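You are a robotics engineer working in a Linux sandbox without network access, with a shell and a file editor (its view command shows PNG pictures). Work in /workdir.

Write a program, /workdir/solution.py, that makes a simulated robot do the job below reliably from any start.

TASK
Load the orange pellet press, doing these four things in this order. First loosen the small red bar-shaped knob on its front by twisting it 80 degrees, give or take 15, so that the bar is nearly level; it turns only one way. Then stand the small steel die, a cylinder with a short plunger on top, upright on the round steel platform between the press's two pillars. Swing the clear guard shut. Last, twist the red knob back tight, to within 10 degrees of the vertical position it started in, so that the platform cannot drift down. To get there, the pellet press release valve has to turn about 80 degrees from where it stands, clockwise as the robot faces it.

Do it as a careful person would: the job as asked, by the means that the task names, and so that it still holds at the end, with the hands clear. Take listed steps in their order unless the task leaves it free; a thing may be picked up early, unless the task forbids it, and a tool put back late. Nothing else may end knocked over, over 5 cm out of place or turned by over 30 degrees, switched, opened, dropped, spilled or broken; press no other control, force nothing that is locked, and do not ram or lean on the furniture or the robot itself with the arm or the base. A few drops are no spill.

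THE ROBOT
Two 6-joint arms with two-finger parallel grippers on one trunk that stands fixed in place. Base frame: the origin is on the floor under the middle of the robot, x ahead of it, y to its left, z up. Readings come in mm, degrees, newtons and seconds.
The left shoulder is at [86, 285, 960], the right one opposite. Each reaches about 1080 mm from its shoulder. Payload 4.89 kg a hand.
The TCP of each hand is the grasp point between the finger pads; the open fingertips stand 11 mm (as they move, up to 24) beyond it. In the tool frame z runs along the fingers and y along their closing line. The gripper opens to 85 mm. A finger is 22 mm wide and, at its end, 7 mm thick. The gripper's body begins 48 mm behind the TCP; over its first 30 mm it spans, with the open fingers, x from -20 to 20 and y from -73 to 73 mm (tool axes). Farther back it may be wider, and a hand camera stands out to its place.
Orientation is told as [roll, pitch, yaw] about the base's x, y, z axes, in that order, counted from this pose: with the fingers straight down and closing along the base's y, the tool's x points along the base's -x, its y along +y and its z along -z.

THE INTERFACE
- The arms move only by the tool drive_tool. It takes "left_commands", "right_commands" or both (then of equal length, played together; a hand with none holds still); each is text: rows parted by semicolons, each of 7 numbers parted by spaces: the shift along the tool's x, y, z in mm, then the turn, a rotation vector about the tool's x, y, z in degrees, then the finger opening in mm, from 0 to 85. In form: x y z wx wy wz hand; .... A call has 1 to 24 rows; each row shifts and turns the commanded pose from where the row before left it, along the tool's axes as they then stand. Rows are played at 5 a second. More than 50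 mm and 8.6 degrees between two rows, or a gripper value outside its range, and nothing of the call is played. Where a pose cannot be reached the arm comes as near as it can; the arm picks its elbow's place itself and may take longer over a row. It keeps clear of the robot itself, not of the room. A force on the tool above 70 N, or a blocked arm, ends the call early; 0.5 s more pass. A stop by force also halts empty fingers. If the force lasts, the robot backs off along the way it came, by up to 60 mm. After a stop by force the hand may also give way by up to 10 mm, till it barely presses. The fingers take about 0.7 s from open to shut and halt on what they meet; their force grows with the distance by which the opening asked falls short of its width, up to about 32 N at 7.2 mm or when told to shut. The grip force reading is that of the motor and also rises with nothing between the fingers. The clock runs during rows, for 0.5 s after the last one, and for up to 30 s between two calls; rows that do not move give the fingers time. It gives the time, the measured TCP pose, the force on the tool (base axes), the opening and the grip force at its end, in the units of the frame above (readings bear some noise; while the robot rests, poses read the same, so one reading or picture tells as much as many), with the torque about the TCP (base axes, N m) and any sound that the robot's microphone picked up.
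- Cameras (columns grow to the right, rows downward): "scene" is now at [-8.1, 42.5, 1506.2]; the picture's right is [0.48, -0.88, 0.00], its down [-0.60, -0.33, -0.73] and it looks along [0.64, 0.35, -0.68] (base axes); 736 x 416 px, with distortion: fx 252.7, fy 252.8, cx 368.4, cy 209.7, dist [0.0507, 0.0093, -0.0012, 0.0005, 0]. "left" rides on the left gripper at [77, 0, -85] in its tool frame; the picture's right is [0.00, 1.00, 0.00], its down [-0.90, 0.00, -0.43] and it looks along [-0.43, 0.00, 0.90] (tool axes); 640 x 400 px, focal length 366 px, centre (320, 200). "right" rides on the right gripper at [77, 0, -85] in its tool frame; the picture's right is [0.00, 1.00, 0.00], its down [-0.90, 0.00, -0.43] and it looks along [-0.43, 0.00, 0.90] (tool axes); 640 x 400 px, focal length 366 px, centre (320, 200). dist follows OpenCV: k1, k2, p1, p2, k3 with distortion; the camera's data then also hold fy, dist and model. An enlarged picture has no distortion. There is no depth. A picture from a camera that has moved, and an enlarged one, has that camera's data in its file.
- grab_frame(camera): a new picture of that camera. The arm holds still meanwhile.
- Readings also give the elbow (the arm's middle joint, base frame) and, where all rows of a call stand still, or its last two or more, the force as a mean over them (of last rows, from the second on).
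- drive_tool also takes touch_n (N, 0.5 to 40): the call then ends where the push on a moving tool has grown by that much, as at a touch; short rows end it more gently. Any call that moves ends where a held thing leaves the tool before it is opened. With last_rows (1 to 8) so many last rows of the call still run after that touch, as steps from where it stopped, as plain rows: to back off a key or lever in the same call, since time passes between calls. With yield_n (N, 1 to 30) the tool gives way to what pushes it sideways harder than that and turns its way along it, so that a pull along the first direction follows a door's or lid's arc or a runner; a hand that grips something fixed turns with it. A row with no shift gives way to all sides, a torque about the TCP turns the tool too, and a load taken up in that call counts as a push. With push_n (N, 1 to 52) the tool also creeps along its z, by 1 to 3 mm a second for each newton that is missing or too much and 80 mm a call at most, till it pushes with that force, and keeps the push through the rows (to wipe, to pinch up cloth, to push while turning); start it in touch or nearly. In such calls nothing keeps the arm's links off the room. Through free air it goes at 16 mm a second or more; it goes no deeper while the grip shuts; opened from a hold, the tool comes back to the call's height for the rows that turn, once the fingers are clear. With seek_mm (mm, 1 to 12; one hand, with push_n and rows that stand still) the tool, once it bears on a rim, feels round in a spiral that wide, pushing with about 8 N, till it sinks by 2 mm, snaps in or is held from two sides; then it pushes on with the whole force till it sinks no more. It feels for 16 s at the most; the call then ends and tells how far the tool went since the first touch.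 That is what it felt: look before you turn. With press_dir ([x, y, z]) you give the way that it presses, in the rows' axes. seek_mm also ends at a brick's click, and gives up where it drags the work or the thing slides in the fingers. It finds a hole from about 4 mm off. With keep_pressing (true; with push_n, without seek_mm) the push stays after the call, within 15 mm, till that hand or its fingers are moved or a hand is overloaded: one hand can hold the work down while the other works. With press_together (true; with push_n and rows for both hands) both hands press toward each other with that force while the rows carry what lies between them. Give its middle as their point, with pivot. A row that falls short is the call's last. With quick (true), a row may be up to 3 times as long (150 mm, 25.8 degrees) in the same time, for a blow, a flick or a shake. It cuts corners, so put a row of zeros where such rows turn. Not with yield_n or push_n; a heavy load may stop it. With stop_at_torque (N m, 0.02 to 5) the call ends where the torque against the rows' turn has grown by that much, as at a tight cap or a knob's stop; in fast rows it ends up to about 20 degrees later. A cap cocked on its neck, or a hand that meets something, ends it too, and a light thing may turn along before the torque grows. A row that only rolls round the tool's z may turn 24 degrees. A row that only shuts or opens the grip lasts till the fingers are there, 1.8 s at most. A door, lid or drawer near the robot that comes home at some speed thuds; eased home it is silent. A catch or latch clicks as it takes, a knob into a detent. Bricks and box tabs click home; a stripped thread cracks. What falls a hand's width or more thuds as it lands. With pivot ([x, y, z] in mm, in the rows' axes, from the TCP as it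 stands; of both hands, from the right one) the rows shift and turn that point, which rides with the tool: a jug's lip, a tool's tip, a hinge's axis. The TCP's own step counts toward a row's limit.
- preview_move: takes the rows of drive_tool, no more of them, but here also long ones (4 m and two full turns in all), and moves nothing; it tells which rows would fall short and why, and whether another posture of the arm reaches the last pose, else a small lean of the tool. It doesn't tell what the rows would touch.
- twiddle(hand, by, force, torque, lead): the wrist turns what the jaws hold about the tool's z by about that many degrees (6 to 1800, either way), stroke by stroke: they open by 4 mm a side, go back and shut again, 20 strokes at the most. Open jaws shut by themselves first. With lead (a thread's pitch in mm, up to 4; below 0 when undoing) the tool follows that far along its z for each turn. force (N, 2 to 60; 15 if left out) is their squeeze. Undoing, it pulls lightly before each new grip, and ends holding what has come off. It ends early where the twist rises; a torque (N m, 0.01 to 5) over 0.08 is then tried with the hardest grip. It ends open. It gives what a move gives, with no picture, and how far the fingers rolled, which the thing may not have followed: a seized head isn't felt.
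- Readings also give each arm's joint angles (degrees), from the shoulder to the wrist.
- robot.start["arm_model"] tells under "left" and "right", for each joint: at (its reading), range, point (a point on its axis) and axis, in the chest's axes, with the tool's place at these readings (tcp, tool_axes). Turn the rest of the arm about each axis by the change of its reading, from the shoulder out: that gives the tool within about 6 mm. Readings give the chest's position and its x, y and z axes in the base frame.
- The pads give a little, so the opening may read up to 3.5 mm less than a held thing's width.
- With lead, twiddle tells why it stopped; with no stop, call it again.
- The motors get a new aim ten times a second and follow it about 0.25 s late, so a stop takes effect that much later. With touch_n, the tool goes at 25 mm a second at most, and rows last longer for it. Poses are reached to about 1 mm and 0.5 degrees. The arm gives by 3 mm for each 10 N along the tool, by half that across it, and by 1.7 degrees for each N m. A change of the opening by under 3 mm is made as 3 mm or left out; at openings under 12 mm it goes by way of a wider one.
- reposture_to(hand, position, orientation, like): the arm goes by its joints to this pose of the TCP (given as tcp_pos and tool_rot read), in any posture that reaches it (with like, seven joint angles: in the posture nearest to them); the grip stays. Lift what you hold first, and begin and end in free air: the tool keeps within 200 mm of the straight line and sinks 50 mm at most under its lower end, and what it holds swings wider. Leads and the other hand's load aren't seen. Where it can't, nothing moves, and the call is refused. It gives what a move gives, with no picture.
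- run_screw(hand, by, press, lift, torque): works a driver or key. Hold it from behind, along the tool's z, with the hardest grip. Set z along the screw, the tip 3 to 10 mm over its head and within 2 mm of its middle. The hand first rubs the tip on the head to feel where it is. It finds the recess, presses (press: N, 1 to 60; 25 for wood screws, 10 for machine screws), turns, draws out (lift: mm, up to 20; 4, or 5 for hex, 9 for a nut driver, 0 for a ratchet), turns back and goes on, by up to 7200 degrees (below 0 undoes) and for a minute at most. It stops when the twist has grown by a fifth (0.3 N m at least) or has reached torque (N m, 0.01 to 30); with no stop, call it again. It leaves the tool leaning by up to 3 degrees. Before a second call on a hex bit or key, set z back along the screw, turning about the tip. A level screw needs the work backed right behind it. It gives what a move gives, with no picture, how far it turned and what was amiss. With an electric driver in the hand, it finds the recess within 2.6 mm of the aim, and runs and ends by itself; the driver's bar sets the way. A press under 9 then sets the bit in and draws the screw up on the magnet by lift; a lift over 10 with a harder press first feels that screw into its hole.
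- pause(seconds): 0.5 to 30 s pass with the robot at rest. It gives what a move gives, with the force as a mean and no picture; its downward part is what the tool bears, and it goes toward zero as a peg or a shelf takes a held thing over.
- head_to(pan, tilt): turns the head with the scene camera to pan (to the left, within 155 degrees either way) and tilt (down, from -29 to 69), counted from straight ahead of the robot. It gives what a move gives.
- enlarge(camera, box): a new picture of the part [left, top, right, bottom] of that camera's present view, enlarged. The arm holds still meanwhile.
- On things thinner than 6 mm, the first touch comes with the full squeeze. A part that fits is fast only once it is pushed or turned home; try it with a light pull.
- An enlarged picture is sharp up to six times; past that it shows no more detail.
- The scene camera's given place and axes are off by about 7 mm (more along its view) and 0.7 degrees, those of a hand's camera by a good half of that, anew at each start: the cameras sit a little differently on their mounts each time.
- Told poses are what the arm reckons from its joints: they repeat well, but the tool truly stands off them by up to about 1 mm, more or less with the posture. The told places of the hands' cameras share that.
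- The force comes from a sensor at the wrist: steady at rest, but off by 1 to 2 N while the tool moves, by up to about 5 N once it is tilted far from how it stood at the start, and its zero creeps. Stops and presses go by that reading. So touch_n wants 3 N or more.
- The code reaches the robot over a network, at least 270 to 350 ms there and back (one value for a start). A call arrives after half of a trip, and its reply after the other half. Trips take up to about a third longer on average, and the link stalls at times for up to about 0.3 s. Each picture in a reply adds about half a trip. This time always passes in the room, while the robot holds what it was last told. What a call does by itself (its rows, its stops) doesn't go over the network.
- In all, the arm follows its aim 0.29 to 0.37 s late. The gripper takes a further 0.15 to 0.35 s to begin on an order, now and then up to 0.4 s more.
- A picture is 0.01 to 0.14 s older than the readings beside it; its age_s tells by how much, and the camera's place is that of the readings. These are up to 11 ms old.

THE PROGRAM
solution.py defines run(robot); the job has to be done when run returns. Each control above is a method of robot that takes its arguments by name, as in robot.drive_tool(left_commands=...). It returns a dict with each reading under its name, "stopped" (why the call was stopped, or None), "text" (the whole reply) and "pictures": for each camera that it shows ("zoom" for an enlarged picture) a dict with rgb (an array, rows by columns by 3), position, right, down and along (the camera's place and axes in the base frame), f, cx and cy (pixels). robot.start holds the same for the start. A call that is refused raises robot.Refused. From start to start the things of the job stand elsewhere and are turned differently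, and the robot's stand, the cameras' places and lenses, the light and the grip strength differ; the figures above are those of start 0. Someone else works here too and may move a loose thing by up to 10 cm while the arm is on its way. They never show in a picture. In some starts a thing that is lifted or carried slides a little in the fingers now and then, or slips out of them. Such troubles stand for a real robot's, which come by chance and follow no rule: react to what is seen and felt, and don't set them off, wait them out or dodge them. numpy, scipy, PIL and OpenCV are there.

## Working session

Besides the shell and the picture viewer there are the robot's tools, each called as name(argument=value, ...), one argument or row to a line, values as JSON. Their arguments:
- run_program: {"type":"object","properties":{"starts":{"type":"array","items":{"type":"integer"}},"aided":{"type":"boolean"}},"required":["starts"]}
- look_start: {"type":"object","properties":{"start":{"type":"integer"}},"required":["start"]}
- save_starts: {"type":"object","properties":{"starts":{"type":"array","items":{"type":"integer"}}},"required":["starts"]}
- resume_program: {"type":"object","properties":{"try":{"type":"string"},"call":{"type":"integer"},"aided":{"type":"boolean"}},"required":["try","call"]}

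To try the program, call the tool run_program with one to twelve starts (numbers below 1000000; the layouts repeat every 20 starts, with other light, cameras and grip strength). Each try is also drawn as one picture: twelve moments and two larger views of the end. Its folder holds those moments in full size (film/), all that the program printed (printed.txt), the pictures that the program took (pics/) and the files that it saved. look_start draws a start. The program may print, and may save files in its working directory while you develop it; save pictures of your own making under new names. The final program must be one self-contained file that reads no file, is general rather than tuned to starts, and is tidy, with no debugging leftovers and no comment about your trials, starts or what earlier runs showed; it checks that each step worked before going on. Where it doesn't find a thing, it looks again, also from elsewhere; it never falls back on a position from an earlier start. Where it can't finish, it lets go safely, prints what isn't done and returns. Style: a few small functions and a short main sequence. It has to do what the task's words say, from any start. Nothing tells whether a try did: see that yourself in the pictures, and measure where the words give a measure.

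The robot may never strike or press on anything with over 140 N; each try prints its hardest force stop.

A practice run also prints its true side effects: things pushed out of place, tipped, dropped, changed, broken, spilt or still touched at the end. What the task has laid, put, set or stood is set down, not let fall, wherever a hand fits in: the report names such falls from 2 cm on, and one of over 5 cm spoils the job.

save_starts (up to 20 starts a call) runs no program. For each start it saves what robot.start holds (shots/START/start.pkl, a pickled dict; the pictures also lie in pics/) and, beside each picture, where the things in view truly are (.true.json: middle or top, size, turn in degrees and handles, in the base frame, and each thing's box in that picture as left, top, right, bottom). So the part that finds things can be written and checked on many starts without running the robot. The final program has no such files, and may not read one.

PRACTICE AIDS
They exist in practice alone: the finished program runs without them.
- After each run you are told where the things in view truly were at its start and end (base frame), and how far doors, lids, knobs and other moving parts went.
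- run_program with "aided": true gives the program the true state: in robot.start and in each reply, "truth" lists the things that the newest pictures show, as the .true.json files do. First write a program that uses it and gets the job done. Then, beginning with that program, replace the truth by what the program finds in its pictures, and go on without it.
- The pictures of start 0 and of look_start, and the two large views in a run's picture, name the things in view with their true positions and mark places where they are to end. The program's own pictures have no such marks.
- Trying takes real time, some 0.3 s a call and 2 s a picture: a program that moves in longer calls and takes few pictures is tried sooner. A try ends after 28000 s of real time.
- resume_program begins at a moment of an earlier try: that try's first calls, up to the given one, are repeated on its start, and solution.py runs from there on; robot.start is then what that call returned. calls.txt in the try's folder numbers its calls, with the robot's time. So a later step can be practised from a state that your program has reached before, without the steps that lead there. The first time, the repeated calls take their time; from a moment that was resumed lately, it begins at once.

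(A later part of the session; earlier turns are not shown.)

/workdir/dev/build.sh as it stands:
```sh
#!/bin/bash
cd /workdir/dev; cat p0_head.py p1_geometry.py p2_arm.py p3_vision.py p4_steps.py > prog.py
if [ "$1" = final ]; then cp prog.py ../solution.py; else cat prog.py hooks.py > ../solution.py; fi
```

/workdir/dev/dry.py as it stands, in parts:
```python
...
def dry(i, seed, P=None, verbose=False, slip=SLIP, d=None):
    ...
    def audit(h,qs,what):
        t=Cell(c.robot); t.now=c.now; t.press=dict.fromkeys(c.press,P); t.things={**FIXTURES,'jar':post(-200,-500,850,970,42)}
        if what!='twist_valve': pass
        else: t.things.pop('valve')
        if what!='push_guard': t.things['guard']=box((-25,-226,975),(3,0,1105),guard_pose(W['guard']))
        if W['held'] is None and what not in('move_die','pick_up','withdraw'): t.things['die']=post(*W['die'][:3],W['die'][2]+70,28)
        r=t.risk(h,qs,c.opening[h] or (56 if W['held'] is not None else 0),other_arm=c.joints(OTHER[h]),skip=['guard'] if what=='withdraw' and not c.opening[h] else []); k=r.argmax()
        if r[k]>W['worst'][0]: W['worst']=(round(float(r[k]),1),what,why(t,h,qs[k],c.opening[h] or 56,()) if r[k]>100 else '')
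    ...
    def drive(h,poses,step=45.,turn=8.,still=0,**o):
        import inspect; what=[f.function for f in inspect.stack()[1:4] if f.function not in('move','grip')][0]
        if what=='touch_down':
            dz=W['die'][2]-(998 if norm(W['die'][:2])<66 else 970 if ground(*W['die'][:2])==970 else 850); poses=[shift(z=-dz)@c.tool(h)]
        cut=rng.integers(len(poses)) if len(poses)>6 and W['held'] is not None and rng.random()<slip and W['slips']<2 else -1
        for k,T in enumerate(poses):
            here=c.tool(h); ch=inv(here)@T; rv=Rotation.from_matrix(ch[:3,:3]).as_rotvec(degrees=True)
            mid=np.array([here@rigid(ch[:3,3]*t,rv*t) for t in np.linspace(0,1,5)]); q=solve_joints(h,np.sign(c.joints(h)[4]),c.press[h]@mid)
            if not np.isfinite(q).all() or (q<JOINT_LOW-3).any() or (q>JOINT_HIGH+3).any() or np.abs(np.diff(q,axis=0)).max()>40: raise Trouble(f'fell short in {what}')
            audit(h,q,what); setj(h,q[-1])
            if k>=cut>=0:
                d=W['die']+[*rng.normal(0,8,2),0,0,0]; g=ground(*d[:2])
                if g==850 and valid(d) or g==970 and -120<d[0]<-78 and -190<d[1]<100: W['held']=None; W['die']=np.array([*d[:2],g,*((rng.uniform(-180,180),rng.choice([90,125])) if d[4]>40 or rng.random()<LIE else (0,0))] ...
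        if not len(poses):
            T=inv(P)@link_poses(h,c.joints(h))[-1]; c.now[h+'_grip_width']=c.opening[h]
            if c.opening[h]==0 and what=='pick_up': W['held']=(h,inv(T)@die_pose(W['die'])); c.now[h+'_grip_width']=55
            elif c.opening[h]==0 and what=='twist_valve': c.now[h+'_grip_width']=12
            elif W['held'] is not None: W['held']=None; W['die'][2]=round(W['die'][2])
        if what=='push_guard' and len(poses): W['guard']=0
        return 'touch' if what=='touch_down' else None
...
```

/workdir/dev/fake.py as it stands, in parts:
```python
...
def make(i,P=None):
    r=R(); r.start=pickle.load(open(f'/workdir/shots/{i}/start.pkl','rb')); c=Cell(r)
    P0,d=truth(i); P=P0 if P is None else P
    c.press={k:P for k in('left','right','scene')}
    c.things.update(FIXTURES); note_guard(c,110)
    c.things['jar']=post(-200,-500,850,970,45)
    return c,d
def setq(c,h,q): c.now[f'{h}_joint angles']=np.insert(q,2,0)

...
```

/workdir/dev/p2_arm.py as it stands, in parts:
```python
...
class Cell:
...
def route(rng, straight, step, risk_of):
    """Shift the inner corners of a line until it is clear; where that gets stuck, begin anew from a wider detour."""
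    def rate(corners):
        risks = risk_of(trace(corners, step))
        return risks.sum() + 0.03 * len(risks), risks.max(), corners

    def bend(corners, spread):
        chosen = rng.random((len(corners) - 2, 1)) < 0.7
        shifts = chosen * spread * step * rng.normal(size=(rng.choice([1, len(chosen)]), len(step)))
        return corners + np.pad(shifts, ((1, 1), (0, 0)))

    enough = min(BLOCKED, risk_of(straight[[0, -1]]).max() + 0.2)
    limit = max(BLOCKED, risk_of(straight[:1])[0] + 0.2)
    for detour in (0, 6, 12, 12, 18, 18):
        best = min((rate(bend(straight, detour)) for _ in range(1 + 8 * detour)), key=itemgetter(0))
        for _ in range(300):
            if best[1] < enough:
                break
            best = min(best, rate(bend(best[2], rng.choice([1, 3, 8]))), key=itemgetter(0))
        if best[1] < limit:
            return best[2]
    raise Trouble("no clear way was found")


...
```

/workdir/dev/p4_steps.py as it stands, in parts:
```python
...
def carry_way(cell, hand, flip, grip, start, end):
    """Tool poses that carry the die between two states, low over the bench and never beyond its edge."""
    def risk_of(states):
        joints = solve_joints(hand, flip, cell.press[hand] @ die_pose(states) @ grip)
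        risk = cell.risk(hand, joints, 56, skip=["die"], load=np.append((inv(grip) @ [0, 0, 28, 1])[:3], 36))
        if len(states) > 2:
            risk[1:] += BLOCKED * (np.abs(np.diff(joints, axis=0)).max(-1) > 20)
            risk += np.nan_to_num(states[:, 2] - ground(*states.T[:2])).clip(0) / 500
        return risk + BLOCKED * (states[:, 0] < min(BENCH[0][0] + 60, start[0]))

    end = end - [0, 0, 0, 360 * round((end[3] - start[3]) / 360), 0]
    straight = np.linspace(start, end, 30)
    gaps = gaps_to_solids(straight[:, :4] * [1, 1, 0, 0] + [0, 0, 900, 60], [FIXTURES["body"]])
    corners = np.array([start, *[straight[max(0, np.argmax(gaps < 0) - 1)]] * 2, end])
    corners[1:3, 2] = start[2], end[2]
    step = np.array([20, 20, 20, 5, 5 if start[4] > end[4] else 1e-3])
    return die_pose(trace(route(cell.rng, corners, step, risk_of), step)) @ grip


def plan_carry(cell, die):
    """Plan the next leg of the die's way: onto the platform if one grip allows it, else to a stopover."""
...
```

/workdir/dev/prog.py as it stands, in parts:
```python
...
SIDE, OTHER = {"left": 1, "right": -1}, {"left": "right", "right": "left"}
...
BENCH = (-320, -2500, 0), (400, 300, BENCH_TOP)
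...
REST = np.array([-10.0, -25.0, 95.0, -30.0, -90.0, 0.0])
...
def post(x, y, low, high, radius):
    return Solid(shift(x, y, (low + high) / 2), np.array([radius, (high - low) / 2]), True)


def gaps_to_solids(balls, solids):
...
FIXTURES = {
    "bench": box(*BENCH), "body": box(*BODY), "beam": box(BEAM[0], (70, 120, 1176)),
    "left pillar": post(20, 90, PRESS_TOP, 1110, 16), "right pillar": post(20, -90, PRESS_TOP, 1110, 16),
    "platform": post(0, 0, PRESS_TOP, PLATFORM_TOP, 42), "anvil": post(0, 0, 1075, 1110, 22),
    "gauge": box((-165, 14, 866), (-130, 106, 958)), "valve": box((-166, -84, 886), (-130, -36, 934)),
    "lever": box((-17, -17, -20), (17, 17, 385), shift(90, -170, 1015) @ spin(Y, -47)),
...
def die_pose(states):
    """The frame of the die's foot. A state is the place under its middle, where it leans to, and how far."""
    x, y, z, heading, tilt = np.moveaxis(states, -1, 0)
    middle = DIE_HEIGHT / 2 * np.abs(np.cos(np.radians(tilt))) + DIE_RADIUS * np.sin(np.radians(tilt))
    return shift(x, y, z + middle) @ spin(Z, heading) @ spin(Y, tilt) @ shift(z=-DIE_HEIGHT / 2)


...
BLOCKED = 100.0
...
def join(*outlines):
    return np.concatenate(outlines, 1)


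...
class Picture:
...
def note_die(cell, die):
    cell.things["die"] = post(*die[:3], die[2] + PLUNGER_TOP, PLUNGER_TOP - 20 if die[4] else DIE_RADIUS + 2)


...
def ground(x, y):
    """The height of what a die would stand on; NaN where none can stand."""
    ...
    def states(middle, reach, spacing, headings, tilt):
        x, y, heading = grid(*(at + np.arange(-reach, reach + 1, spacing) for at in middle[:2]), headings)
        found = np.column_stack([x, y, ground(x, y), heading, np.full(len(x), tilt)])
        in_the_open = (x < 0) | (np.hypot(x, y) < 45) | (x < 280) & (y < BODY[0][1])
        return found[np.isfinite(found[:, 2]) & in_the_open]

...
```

View /workdir/runs/028_start365/film.png

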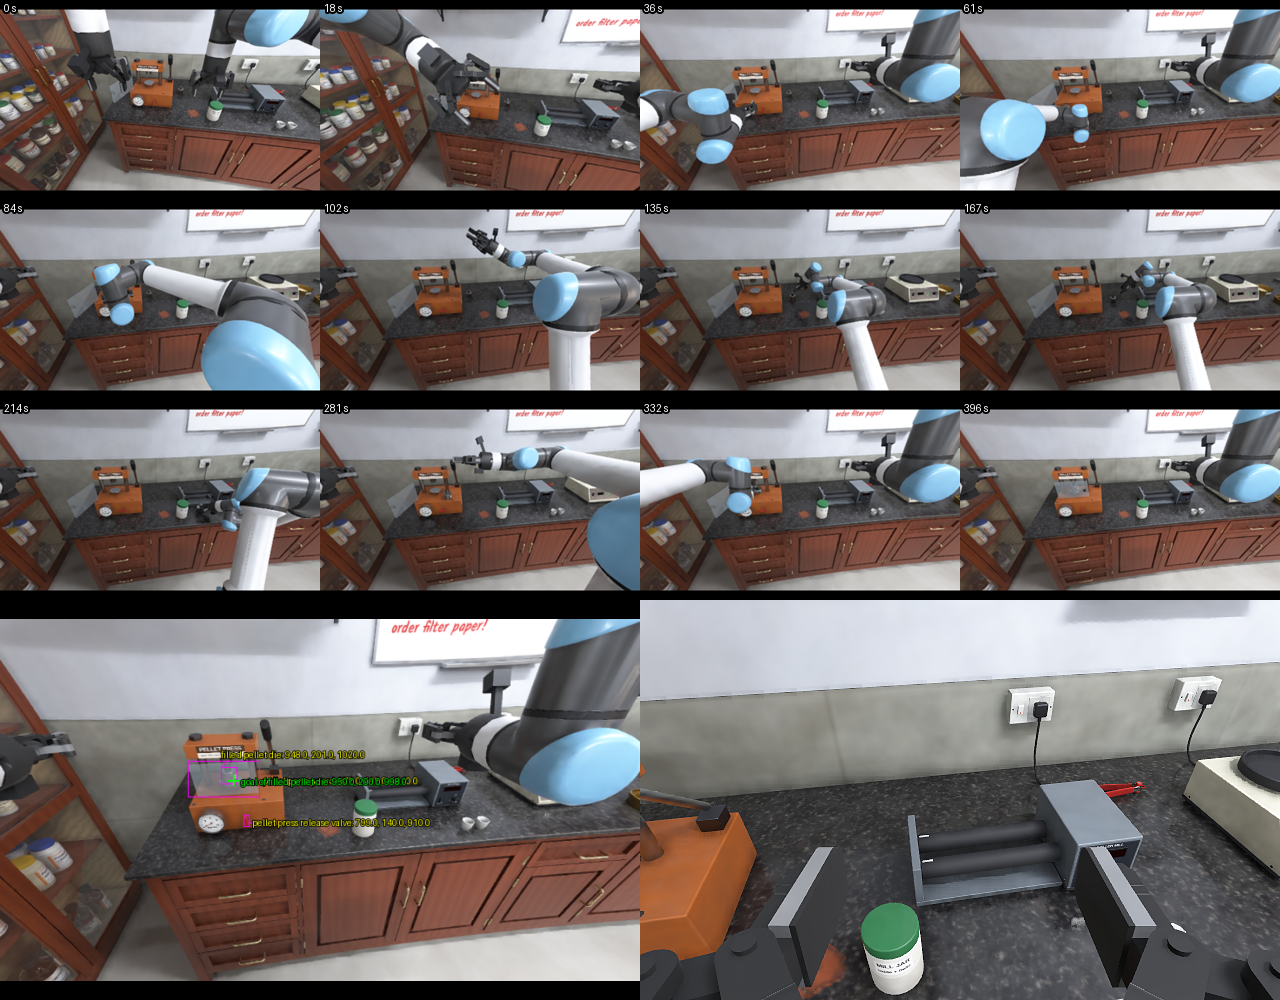

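```bash
cd /workdir/runs && for s in 325 365; do echo == $s; grep -B4 -A6 "held thing left" 028_start$s/log.txt | grep -v " rep \|route\|choose" | cut -c1-190; done; echo; grep -h "held thing left" */log.txt | sed -E 's/.* x([0-9]+) .*stopped in row ([0-9]+).*/\2\/\1/' | tr '\n' ' '
```

```text
== 325
145.4 pic#14 right 
  > search_die (array([  48.2, -300. ,  850. ,   -0. ,    0. ]), 0.62) cpu 0.1
149.3 r x3  [  46.6 -305.9  893.6] F [ 1.4 -2.1  1. ] T [0.13, 0.31, 0.15] w 55.2 41.8  
155.1 r x24  [-256.8 -242.   980. ] F [ 0.5 -1.5 -8. ] T [0.13, 0.2, 0.09] w 55.2 41.3  
157.6 r x17  [-190.9 -142.8 1007.9] F [ 0.1 -2.   1.2] T [0.18, 0.09, 0.12] w 0.0 12.3 stopped in row 7 (right hand): the held thing left the tool; the commanded  ['heard: thud']
160.0 r x3  [-190.9 -143.  1008. ] F [ 0.  -1.6  1.2] T [0.15, 0.09, 0.08] w 80.4 0.0  
161.9 r x5  [-236.9 -174.5 1071.5] F [ 1.1 -1.1  0.8] T [0.11, 0.18, 0.09] w 80.4 0.1  
161.9 pic#15 right 
  > search_die (array([-215.2, -166.7,  850. ,   -0. ,    0. ]), 0.62) cpu 0.3
== 365
146.2 r x12 {'touch_n': 6} [  47.6 -304.8  893.8] F [-0.8 -0.2 -1.2] T [0.11, -0.09, -0.08] w 80.3 0.1  
146.2 pic#14 right 
  > search_die (array([  49.1, -299.9,  850. ,    0. ,    0. ]), 0.64) cpu 0.2
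149.6 r x3  [  47.8 -306.2  893.9] F [-0.8 -0.7 -0.8] T [0.06, 0.11, -0.08] w 55.7 31.9  
152.3 r x24  [ -17.8 -316.6  938. ] F [-0.6  0.1 -1.3] T [0.08, -0.07, -0.09] w 0.0 23.3 stopped in row 7 (right hand): the held thing left the tool; the commanded  
154.9 r x3  [ -17.8 -316.6  938.1] F [-0.6 -0.2 -1.6] T [0.15, -0.07, -0.1] w 80.6 0.0  
156.8 r x5  [ -35.7 -369.7 1001.6] F [-0.8 -0.1 -1.7] T [0.17, -0.08, -0.11] w 80.6 0.1  
156.8 pic#15 right 
  > search_die (array([  14.5, -300.6,  850. ,   -0. ,    0. ]), 0.66) cpu 0.3
--
175.3 pic#17 right 
  > search_die (array([  13.9, -300.6,  850. ,    0. ,    0. ]), 0.61) cpu 0.2
178.3 r x3  [  13.5 -307.4  892.3] F [-2.  -1.2 -1.1] T [-0.09, -0.23, -0.16] w 56.0 31.6  
184.1 r x24  [ -99.5 -509.6 1032.3] F [ -0.9  -0.2 -10.5] T [0.07, -0.07, -0.1] w 56.0 31.5  
187.8 r x24  [-196.8 -701.4 1031.5] F [-1.2 -0.8 -1.3] T [0.15, -0.21, -0.02] w 33.9 2.3 stopped in row 15 (right hand): the held thing left the tool; the commanded ['heard: thud']
190.3 r x3  [-197.  -701.4 1031.5] F [-0.7 -0.8 -1.5] T [0.15, -0.18, 0.03] w 80.0 0.0  
192.3 r x5  [-248.8 -730.2 1092.4] F [-1.3 -0.9 -1.5] T [0.18, -0.23, -0.01] w 80.0 0.0  
192.3 pic#18 right 
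  > search_die (array([-173.8, -660.1,  850. ,   -0. ,    0. ]), 0.73) cpu 0.2
--
211.4 r x12 {'touch_n': 6} [-179.3 -663.5  889.8] F [-1.6 -1.1 -0.7] T [0.14, -0.19, 0.0] w 80.0 0.1  
211.4 pic#20 right 
  > search_die (array([-174.3, -660.5,  850. ,    0. ,    0. ]), 0.71) cpu 0.2
214.4 r x3  [-179.3 -663.8  890.1] F [-2.3 -3.8 -1.2] T [0.25, -0.04, 0.1] w 54.4 31.1  
216.8 r x24  [-203.5 -631.   968.2] F [-1.  -1.2 -1.8] T [0.2, -0.23, 0.02] w 0.0 17.0 stopped in row 7 (right hand): the held thing left the tool; the commanded  
219.3 r x3  [-203.5 -630.9  968.1] F [-1.1 -1.1 -1.5] T [0.18, -0.21, 0.01] w 80.3 0.1  
221.2 r x5  [-262.  -667.2 1017.7] F [-1.  -1.5 -1.9] T [0.25, -0.26, 0.06] w 80.3 0.0  
221.2 pic#21 right 
  > search_die (array([-174.1, -654.4,  850. ,    0. ,    0. ]), 0.75) cpu 0.3

15/24 11/24 14/24 19/24 4/13 6/9 14/14 5/5 6/9 12/24 9/24 8/8 6/8 6/24 8/22 24/24 7/17 7/24 15/24 7/24 
```

```bash
cd /workdir/dev && export OMP_NUM_THREADS=1 && cat > t17.py <<'EOF'
"""shape of the carries, for nominal and moved dies"""
from fake import *
def valid(d): return gaps_to_solids(np.array([[d[0],d[1],900,28.]]),[FIXTURES['body'],FIXTURES['mill'],post(-200,-500,850,970,42)])[0]>10 and d[0]>-280
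for i in map(int,sys.argv[1:]):
    for seed in range(2):
        c,d0=make(i); c.rng=rng=np.random.default_rng(seed)
        for h in SIDE: setq(c,h,REST)
        d=np.r_[d0,0,0]
        while seed:
            a=rng.uniform(0,6.3); d=np.r_[d0,0,0]+rng.uniform(50,90)*np.array([np.cos(a),np.sin(a),0,0,0])
            if valid(d) and d[0]<70: break
        if i==5 and not seed: d=np.array([49,-299,850,0,0.])
        out=[]; t=time.time()
        for leg in range(4):
            note_die(c,d)
            try: p=plan_carry(c,d)
            except Trouble as e: out.append('FAIL'); break
            w=(p.way@inv(p.grip))[:,:3,3]; L=norm(np.diff(w,axis=0),axis=1).sum(); S=norm(w[-1]-w[0])
            out.append(f"{p.hand[0]}{p.flip:+d}->{p.target[:3].astype(int).tolist()} L{L:.0f}/{S:.0f} dy{min(w[[0,-1],1])-w[:,1].min():.0f} x{w[:,0].min():.0f} z{w[:,2].max()-850:.0f} jar{norm(w[:,:2]-[-200,-500],axis=1).min():.0f}")
            d=p.target*[1,1,1,0,0]
            if d[2]==998: break
        print(i,seed,' | '.join(out),f'{time.time()-t:.0f}s',flush=True)
EOF
(timeout 500 python t17.py 0 1 2 3 4 5 6 7 8 9 > /tmp/a.txt 2>&1 & timeout 500 python t17.py 10 11 12 13 14 15 16 17 18 19 > /tmp/b.txt 2>&1; wait); cat /tmp/a.txt /tmp/b.txt
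```

```text
0 0 r-1->[-88, -155, 970] L364/235 dy43 x-88 z158 jar295 | l-1->[0, 0, 998] L163/155 dy0 x-88 z162 jar363 13s
0 1 l+1->[-88, -100, 970] L485/234 dy25 x-252 z154 jar223 | l-1->[0, 0, 998] L108/100 dy0 x-88 z162 jar415 16s
1 0 l+1->[-88, -100, 970] L575/394 dy0 x-231 z187 jar130 | l-1->[0, 0, 998] L108/100 dy0 x-88 z162 jar415 20s
1 1 l+1->[-88, -100, 970] L513/336 dy0 x-235 z162 jar174 | l-1->[0, 0, 998] L108/100 dy0 x-88 z162 jar415 21s
2 0 r+1->[-88, -100, 970] L554/399 dy0 x-212 z154 jar106 | l-1->[0, 0, 998] L108/100 dy0 x-88 z162 jar415 24s
2 1 l-1->[-88, -100, 970] L498/338 dy0 x-247 z154 jar173 | l-1->[0, 0, 998] L108/100 dy0 x-88 z162 jar415 22s
3 0 l+1->[-88, -100, 970] L637/361 dy0 x-238 z227 jar137 | l-1->[0, 0, 998] L108/100 dy0 x-88 z162 jar415 14s
3 1 l+1->[-88, -45, 970] L531/356 dy0 x-233 z154 jar219 | l-1->[0, 0, 998] L53/46 dy0 x-88 z162 jar469 15s
4 0 r+1->[-88, -100, 970] L573/396 dy0 x-222 z154 jar190 | l-1->[0, 0, 998] L108/100 dy0 x-88 z162 jar415 15s
4 1 r+1->[-88, -100, 970] L539/384 dy0 x-241 z154 jar154 | l-1->[0, 0, 998] L108/100 dy0 x-88 z162 jar415 15s
5 0 r-1->[-88, -155, 970] L342/237 dy21 x-88 z158 jar268 | l-1->[0, 0, 998] L163/155 dy0 x-88 z162 jar363 12s
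5 1 r-1->[-88, -155, 970] L369/206 dy89 x-88 z154 jar252 | l-1->[0, 0, 998] L163/155 dy0 x-88 z162 jar363 11s
6 0 l+1->[-88, -100, 970] L526/276 dy21 x-224 z212 jar175 | l-1->[0, 0, 998] L108/100 dy0 x-88 z162 jar415 10s
6 1 l-1->[-88, -45, 970] L412/334 dy0 x-175 z154 jar163 | l-1->[0, 0, 998] L53/46 dy0 x-88 z162 jar469 10s
7 0 r-1->[-88, -155, 970] L400/199 dy69 x-114 z170 jar205 | l-1->[0, 0, 998] L163/155 dy0 x-88 z162 jar363 14s
7 1 l+1->[-88, -45, 970] L531/259 dy9 x-251 z154 jar224 | l-1->[0, 0, 998] L53/46 dy0 x-88 z162 jar469 15s
8 0 l-1->[0, 0, 998] L481/400 dy0 x-122 z166 jar155 6s
8 1 l-1->[-88, -100, 970] L405/329 dy0 x-232 z154 jar118 | l-1->[0, 0, 998] L108/100 dy0 x-88 z162 jar415 12s
9 0 l+1->[-88, -100, 970] L502/270 dy0 x-211 z178 jar186 | l+1->[0, 0, 998] L108/100 dy0 x-88 z162 jar415 9s
9 1 l+1->[-88, -100, 970] L387/297 dy0 x-238 z154 jar157 | l+1->[0, 0, 998] L108/100 dy0 x-88 z162 jar415 10s
10 0 r+1->[-88, -100, 970] L605/388 dy0 x-244 z154 jar184 | l-1->[0, 0, 998] L108/100 dy0 x-88 z162 jar415 18s
10 1 r+1->[-88, -100, 970] L549/369 dy0 x-250 z154 jar159 | l-1->[0, 0, 998] L108/100 dy0 x-88 z162 jar415 16s
11 0 r-1->[-88, -155, 970] L337/253 dy0 x-88 z158 jar241 | l-1->[0, 0, 998] L163/155 dy0 x-88 z162 jar363 14s
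11 1 l+1->[-88, -100, 970] L486/281 dy0 x-253 z154 jar174 | l-1->[0, 0, 998] L108/100 dy0 x-88 z162 jar415 16s
12 0 l-1->[-88, -100, 970] L537/333 dy0 x-234 z211 jar160 | l-1->[0, 0, 998] L108/100 dy0 x-88 z162 jar415 22s
12 1 l+1->[-88, -100, 970] L457/346 dy0 x-247 z154 jar96 | l-1->[0, 0, 998] L108/100 dy0 x-88 z162 jar415 23s
13 0 r-1->[-88, -155, 970] L384/229 dy53 x-92 z154 jar215 | l-1->[0, 0, 998] L163/155 dy0 x-88 z162 jar363 15s
13 1 r-1->[-88, -155, 970] L270/191 dy0 x-88 z154 jar274 | l-1->[0, 0, 998] L163/155 dy0 x-88 z162 jar363 14s
14 0 l-1->[-88, -100, 970] L520/315 dy0 x-257 z208 jar138 | l-1->[0, 0, 998] L108/100 dy0 x-88 z162 jar415 15s
14 1 l-1->[-88, -100, 970] L420/343 dy0 x-236 z154 jar108 | l-1->[0, 0, 998] L108/100 dy0 x-88 z162 jar415 15s
15 0 l+1->[-88, -100, 970] L638/362 dy0 x-238 z227 jar137 | l-1->[0, 0, 998] L108/100 dy0 x-88 z162 jar415 15s
15 1 l+1->[-88, -45, 970] L573/357 dy0 x-258 z154 jar168 | l-1->[0, 0, 998] L53/46 dy0 x-88 z162 jar469 15s
16 0 l+1->[-88, -45, 970] L551/262 dy36 x-244 z158 jar201 | l-1->[0, 0, 998] L53/46 dy0 x-88 z162 jar469 15s
16 1 l-1->[-88, -45, 970] L651/266 dy107 x-255 z237 jar130 | l-1->[0, 0, 998] L53/46 dy0 x-88 z162 jar469 14s
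17 0 r-1->[-88, -155, 970] L360/237 dy38 x-88 z158 jar291 | l-1->[0, 0, 998] L163/155 dy0 x-88 z162 jar363 14s
17 1 l+1->[-88, -100, 970] L515/237 dy0 x-243 z154 jar236 | l-1->[0, 0, 998] L108/100 dy0 x-88 z162 jar415 15s
18 0 r+1->[-88, -100, 970] L572/387 dy0 x-214 z154 jar188 | l-1->[0, 0, 998] L108/100 dy0 x-88 z162 jar415 15s
18 1 r+1->[-88, -100, 970] L546/376 dy0 x-258 z154 jar133 | l-1->[0, 0, 998] L108/100 dy0 x-88 z162 jar415 13s
19 0 l-1->[-88, -45, 970] L492/311 dy0 x-240 z179 jar193 | l-1->[0, 0, 998] L53/46 dy0 x-88 z162 jar469 14s
19 1 l-1->[-88, -100, 970] L420/287 dy0 x-254 z154 jar166 | l-1->[0, 0, 998] L108/100 dy0 x-88 z162 jar415 15s
```

```bash
cd /workdir/dev && export OMP_NUM_THREADS=1 && python - <<'EOF'
s=open('p4_steps.py').read()
s=s.replace('''"""Tool poses that carry the die between two states, low over the bench and never beyond its edge."""''','''"""Tool poses that carry the die between two states, low and over the bench, where a slip does least harm."""''')
s=s.replace('''        return risk + BLOCKED * (states[:, 0] < min(BENCH[0][0] + 60, start[0]))

''','''        return risk + BLOCKED * (states[:, :2] < fence).any(1)

    fence = min(BENCH[0][0] + 60, start[0]), min(start[1], end[1]) - 110
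''')
s=s.replace("np.nan_to_num(states[:, 2] - ground(*states.T[:2])).clip(0) / 500","np.nan_to_num(states[:, 2] - ground(*states.T[:2]), nan=150).clip(0) / 500")
open('p4_steps.py','w').write(s)
EOF
./build.sh; sed -n '/^def carry_way/,/^def plan_carry/p' p4_steps.py; cat > t18.py <<'EOF'
from fake import *
for i,xy in ((5,(14,-300)),(5,(49,-299)),(5,(-174,-660)),(0,(66,-276)),(16,(0,-300))):
    for seed in map(int,sys.argv[1:]):
        c,d0=make(i); c.rng=rng=np.random.default_rng(seed)
        for h in SIDE: setq(c,h,REST)
        d=np.array([*xy,850,0,0.])+[*rng.normal(0,2,2),0,0,0]
        if i==5: setq(c,'right',np.array([5.4,50.7,51.8,132.6,73.5,154.]))
        out=[]; t=time.time()
        for leg in range(4):
            note_die(c,d)
            try: p=plan_carry(c,d)
            except Trouble as e: out.append('FAIL'); break
            w=(p.way@inv(p.grip))[:,:3,3]; L=norm(np.diff(w,axis=0),axis=1).sum(); S=norm(w[-1]-w[0])
            out.append(f"{p.hand[0]}{p.flip:+d}->{p.target[:3].astype(int).tolist()} L{L:.0f}/{S:.0f} dy{min(w[[0,-1],1])-w[:,1].min():.0f} x{w[:,0].min():.0f} z{w[:,2].max()-850:.0f} jar{norm(w[:,:2]-[-200,-500],axis=1).min():.0f}")
            d=p.target*[1,1,1,0,0]
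            if d[2]>900: break
        print(i,xy,seed,' | '.join(out),f'{time.time()-t:.0f}s',flush=True)
EOF
(timeout 500 python t18.py 0 1 2 > /tmp/a.txt 2>&1 & timeout 500 python t18.py 3 4 5 > /tmp/b.txt 2>&1; wait); sort /tmp/a.txt /tmp/b.txt
```

```text
def carry_way(cell, hand, flip, grip, start, end):
    """Tool poses that carry the die between two states, low and over the bench, where a slip does least harm."""
    def risk_of(states):
        joints = solve_joints(hand, flip, cell.press[hand] @ die_pose(states) @ grip)
        risk = cell.risk(hand, joints, 56, skip=["die"], load=np.append((inv(grip) @ [0, 0, 28, 1])[:3], 36))
        if len(states) > 2:
            risk[1:] += BLOCKED * (np.abs(np.diff(joints, axis=0)).max(-1) > 20)
            risk += np.nan_to_num(states[:, 2] - ground(*states.T[:2]), nan=150).clip(0) / 500
        return risk + BLOCKED * (states[:, :2] < fence).any(1)

    fence = min(BENCH[0][0] + 60, start[0]), min(start[1], end[1]) - 110
    end = end - [0, 0, 0, 360 * round((end[3] - start[3]) / 360), 0]
    straight = np.linspace(start, end, 30)
    gaps = gaps_to_solids(straight[:, :4] * [1, 1, 0, 0] + [0, 0, 900, 60], [FIXTURES["body"]])
    corners = np.array([start, *[straight[max(0, np.argmax(gaps < 0) - 1)]] * 2, end])
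    corners[1:3, 2] = start[2], end[2]
    step = np.array([20, 20, 20, 5, 5 if start[4] > end[4] else 1e-3])
    return die_pose(trace(route(cell.rng, corners, step, risk_of), step)) @ grip


def plan_carry(cell, die):
0 (66, -276) 0 r-1->[-88, -155, 970] L432/235 dy99 x-88 z154 jar174 7s
0 (66, -276) 1 r-1->[-88, -155, 970] L588/234 dy105 x-88 z272 jar212 7s
0 (66, -276) 2 r-1->[-88, -155, 970] L528/235 dy25 x-90 z228 jar234 7s
0 (66, -276) 3 r-1->[-88, -155, 970] L344/240 dy4 x-88 z154 jar319 7s
0 (66, -276) 4 r-1->[-88, -155, 970] L330/234 dy40 x-88 z154 jar293 7s
0 (66, -276) 5 r-1->[-88, -155, 970] L389/235 dy40 x-88 z183 jar258 8s
16 (0, -300) 0 r-1->[-88, -155, 970] L409/213 dy0 x-137 z194 jar235 8s
16 (0, -300) 1 r-1->[-88, -155, 970] L345/212 dy71 x-88 z154 jar234 7s
16 (0, -300) 2 r-1->[-88, -155, 970] L321/214 dy0 x-88 z154 jar260 7s
16 (0, -300) 3 r-1->[-88, -155, 970] L284/218 dy0 x-88 z154 jar271 8s
16 (0, -300) 4 r-1->[-88, -155, 970] L300/213 dy11 x-88 z154 jar242 7s
16 (0, -300) 5 r-1->[-88, -155, 970] L415/214 dy65 x-88 z173 jar198 8s
5 (-174, -660) 0 r+1->[-88, -100, 970] L954/581 dy0 x-222 z213 jar22 8s
5 (-174, -660) 1 r+1->[-88, -100, 970] L664/579 dy0 x-224 z161 jar22 8s
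5 (-174, -660) 2 r+1->[-88, -100, 970] L728/582 dy27 x-258 z154 jar21 8s
5 (-174, -660) 3 r+1->[-88, -100, 970] L926/585 dy0 x-220 z221 jar16 7s
5 (-174, -660) 4 r+1->[-88, -100, 970] L796/582 dy0 x-249 z172 jar38 8s
5 (-174, -660) 5 r+1->[-88, -100, 970] L700/584 dy0 x-184 z197 jar73 9s
5 (14, -300) 0 r+1->[-88, 10, 970] L578/351 dy35 x-219 z154 jar215 7s
5 (14, -300) 1 r+1->[-88, 10, 970] L587/350 dy0 x-249 z154 jar237 7s
5 (14, -300) 2 r+1->[-88, 10, 970] L641/352 dy10 x-258 z154 jar191 7s
5 (14, -300) 3 r+1->[-88, 10, 970] L608/357 dy0 x-243 z154 jar227 7s
5 (14, -300) 4 r+1->[-88, 10, 970] L648/351 dy45 x-204 z154 jar188 7s
5 (14, -300) 5 r+1->[-88, 10, 970] L621/353 dy22 x-251 z154 jar194 6s
5 (49, -299) 0 r+1->[-88, 10, 970] L650/362 dy0 x-259 z154 jar230 9s
5 (49, -299) 1 r+1->[-88, 10, 970] L741/361 dy105 x-254 z154 jar212 7s
5 (49, -299) 2 r+1->[-88, 10, 970] L647/363 dy8 x-252 z154 jar240 8s
5 (49, -299) 3 r+1->[-88, 10, 970] L611/368 dy27 x-240 z154 jar217 7s
5 (49, -299) 4 r+1->[-88, 10, 970] L623/362 dy0 x-256 z154 jar239 9s
5 (49, -299) 5 r+1->[-88, 10, 970] L632/363 dy38 x-246 z154 jar202 9s
```

```bash
cd /workdir/dev && export OMP_NUM_THREADS=1 && python - <<'EOF'
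s=open('p2_arm.py').read()
s=s.replace('''            best = min(best, rate(bend(best[2], rng.choice([1, 3, 8]))), key=itemgetter(0))
''','''            pull, spread = [(0, 1), (0, 3), (0, 8), (0.6, 0)][rng.integers(4)]
            corners = best[2] + pull * rng.random(straight.shape) ** 2 * (straight - best[2])
            best = min(best, rate(bend(corners, spread)), key=itemgetter(0))
''').replace("for _ in range(300):","for _ in range(400):")
open('p2_arm.py','w').write(s)
EOF
./build.sh; (timeout 500 python t18.py 0 1 2 > /tmp/a.txt 2>&1 & timeout 500 python t18.py 3 4 5 > /tmp/b.txt 2>&1; wait); sort /tmp/a.txt /tmp/b.txt
```

```text
0 (66, -276) 0 r-1->[-88, -155, 970] L340/235 dy35 x-88 z154 jar324 8s
0 (66, -276) 1 r-1->[-88, -155, 970] L431/234 dy89 x-88 z190 jar214 8s
0 (66, -276) 2 r-1->[-88, -155, 970] L355/235 dy41 x-88 z175 jar277 7s
0 (66, -276) 3 r-1->[-88, -155, 970] L323/240 dy43 x-88 z154 jar301 7s
0 (66, -276) 4 r-1->[-88, -155, 970] L413/234 dy78 x-88 z165 jar221 7s
0 (66, -276) 5 r-1->[-88, -155, 970] L330/235 dy2 x-88 z166 jar304 7s
16 (0, -300) 0 r-1->[-88, -155, 970] L277/213 dy0 x-88 z154 jar274 8s
16 (0, -300) 1 r-1->[-88, -155, 970] L305/212 dy19 x-107 z154 jar224 7s
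16 (0, -300) 2 r-1->[-88, -155, 970] L287/214 dy0 x-88 z154 jar282 8s
16 (0, -300) 3 r-1->[-88, -155, 970] L268/218 dy0 x-88 z154 jar282 8s
16 (0, -300) 4 r-1->[-88, -155, 970] L350/213 dy18 x-88 z190 jar228 8s
16 (0, -300) 5 r-1->[-88, -155, 970] L267/214 dy0 x-88 z154 jar280 8s
5 (-174, -660) 0 r+1->[-88, -100, 970] L686/581 dy0 x-221 z177 jar12 9s
5 (-174, -660) 1 r+1->[-88, -100, 970] L658/579 dy0 x-173 z167 jar72 8s
5 (-174, -660) 2 r+1->[-88, -100, 970] L719/582 dy0 x-241 z172 jar21 8s
5 (-174, -660) 3 r+1->[-88, -100, 970] L659/585 dy0 x-170 z166 jar34 8s
5 (-174, -660) 4 r+1->[-88, -100, 970] L696/582 dy0 x-175 z219 jar97 9s
5 (-174, -660) 5 r+1->[-88, -100, 970] L656/584 dy0 x-176 z154 jar59 8s
5 (14, -300) 0 r+1->[-88, 10, 970] L647/351 dy17 x-252 z154 jar187 7s
5 (14, -300) 1 r+1->[-88, 10, 970] L597/350 dy22 x-232 z154 jar212 8s
5 (14, -300) 2 r+1->[-88, 10, 970] L580/352 dy5 x-253 z154 jar238 8s
5 (14, -300) 3 r+1->[-88, 10, 970] L615/357 dy0 x-252 z154 jar232 7s
5 (14, -300) 4 r+1->[-88, 10, 970] L599/351 dy2 x-257 z154 jar238 8s
5 (14, -300) 5 r+1->[-88, 10, 970] L612/353 dy21 x-253 z154 jar188 7s
5 (49, -299) 0 r+1->[-88, 10, 970] L673/362 dy37 x-255 z154 jar165 7s
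5 (49, -299) 1 r+1->[-88, 10, 970] L719/361 dy33 x-258 z154 jar175 8s
5 (49, -299) 2 r+1->[-88, 10, 970] L665/363 dy14 x-243 z231 jar220 7s
5 (49, -299) 3 r+1->[-88, 10, 970] L627/368 dy0 x-256 z154 jar247 9s
5 (49, -299) 4 r+1->[-88, 10, 970] L627/362 dy14 x-242 z154 jar190 8s
5 (49, -299) 5 r+1->[-88, 10, 970] L649/363 dy7 x-244 z154 jar201 7s
```

```bash
cd /workdir/dev && export OMP_NUM_THREADS=1 && python - <<'EOF'
s=open('dry.py').read()
s=s.replace("('move_die','pick_up','withdraw')","('carry_die','slide_die','let_go','pick_up','withdraw')")
s=s.replace("            elif c.opening[h]==0 and what=='twist_valve'","            elif c.opening[h]==0 and what=='slide_die': W['held']=(h,inv(T)@die_pose(W['die'])); c.now[h+'_grip_width']=25\n            elif c.opening[h]==0 and what=='twist_valve'")
s=s.replace("W['held']=None; W['die'][2]=round(W['die'][2])","W['held']=None; W['die'][2]=min((850,970,998),key=lambda z:abs(z-W['die'][2]))")
open('dry.py','w').write(s)
EOF
nohup python dry.py 1:4 $(seq 0 19) > /tmp/dry_all.txt 2>&1 &
sleep 1; echo started
```

```text
started
```

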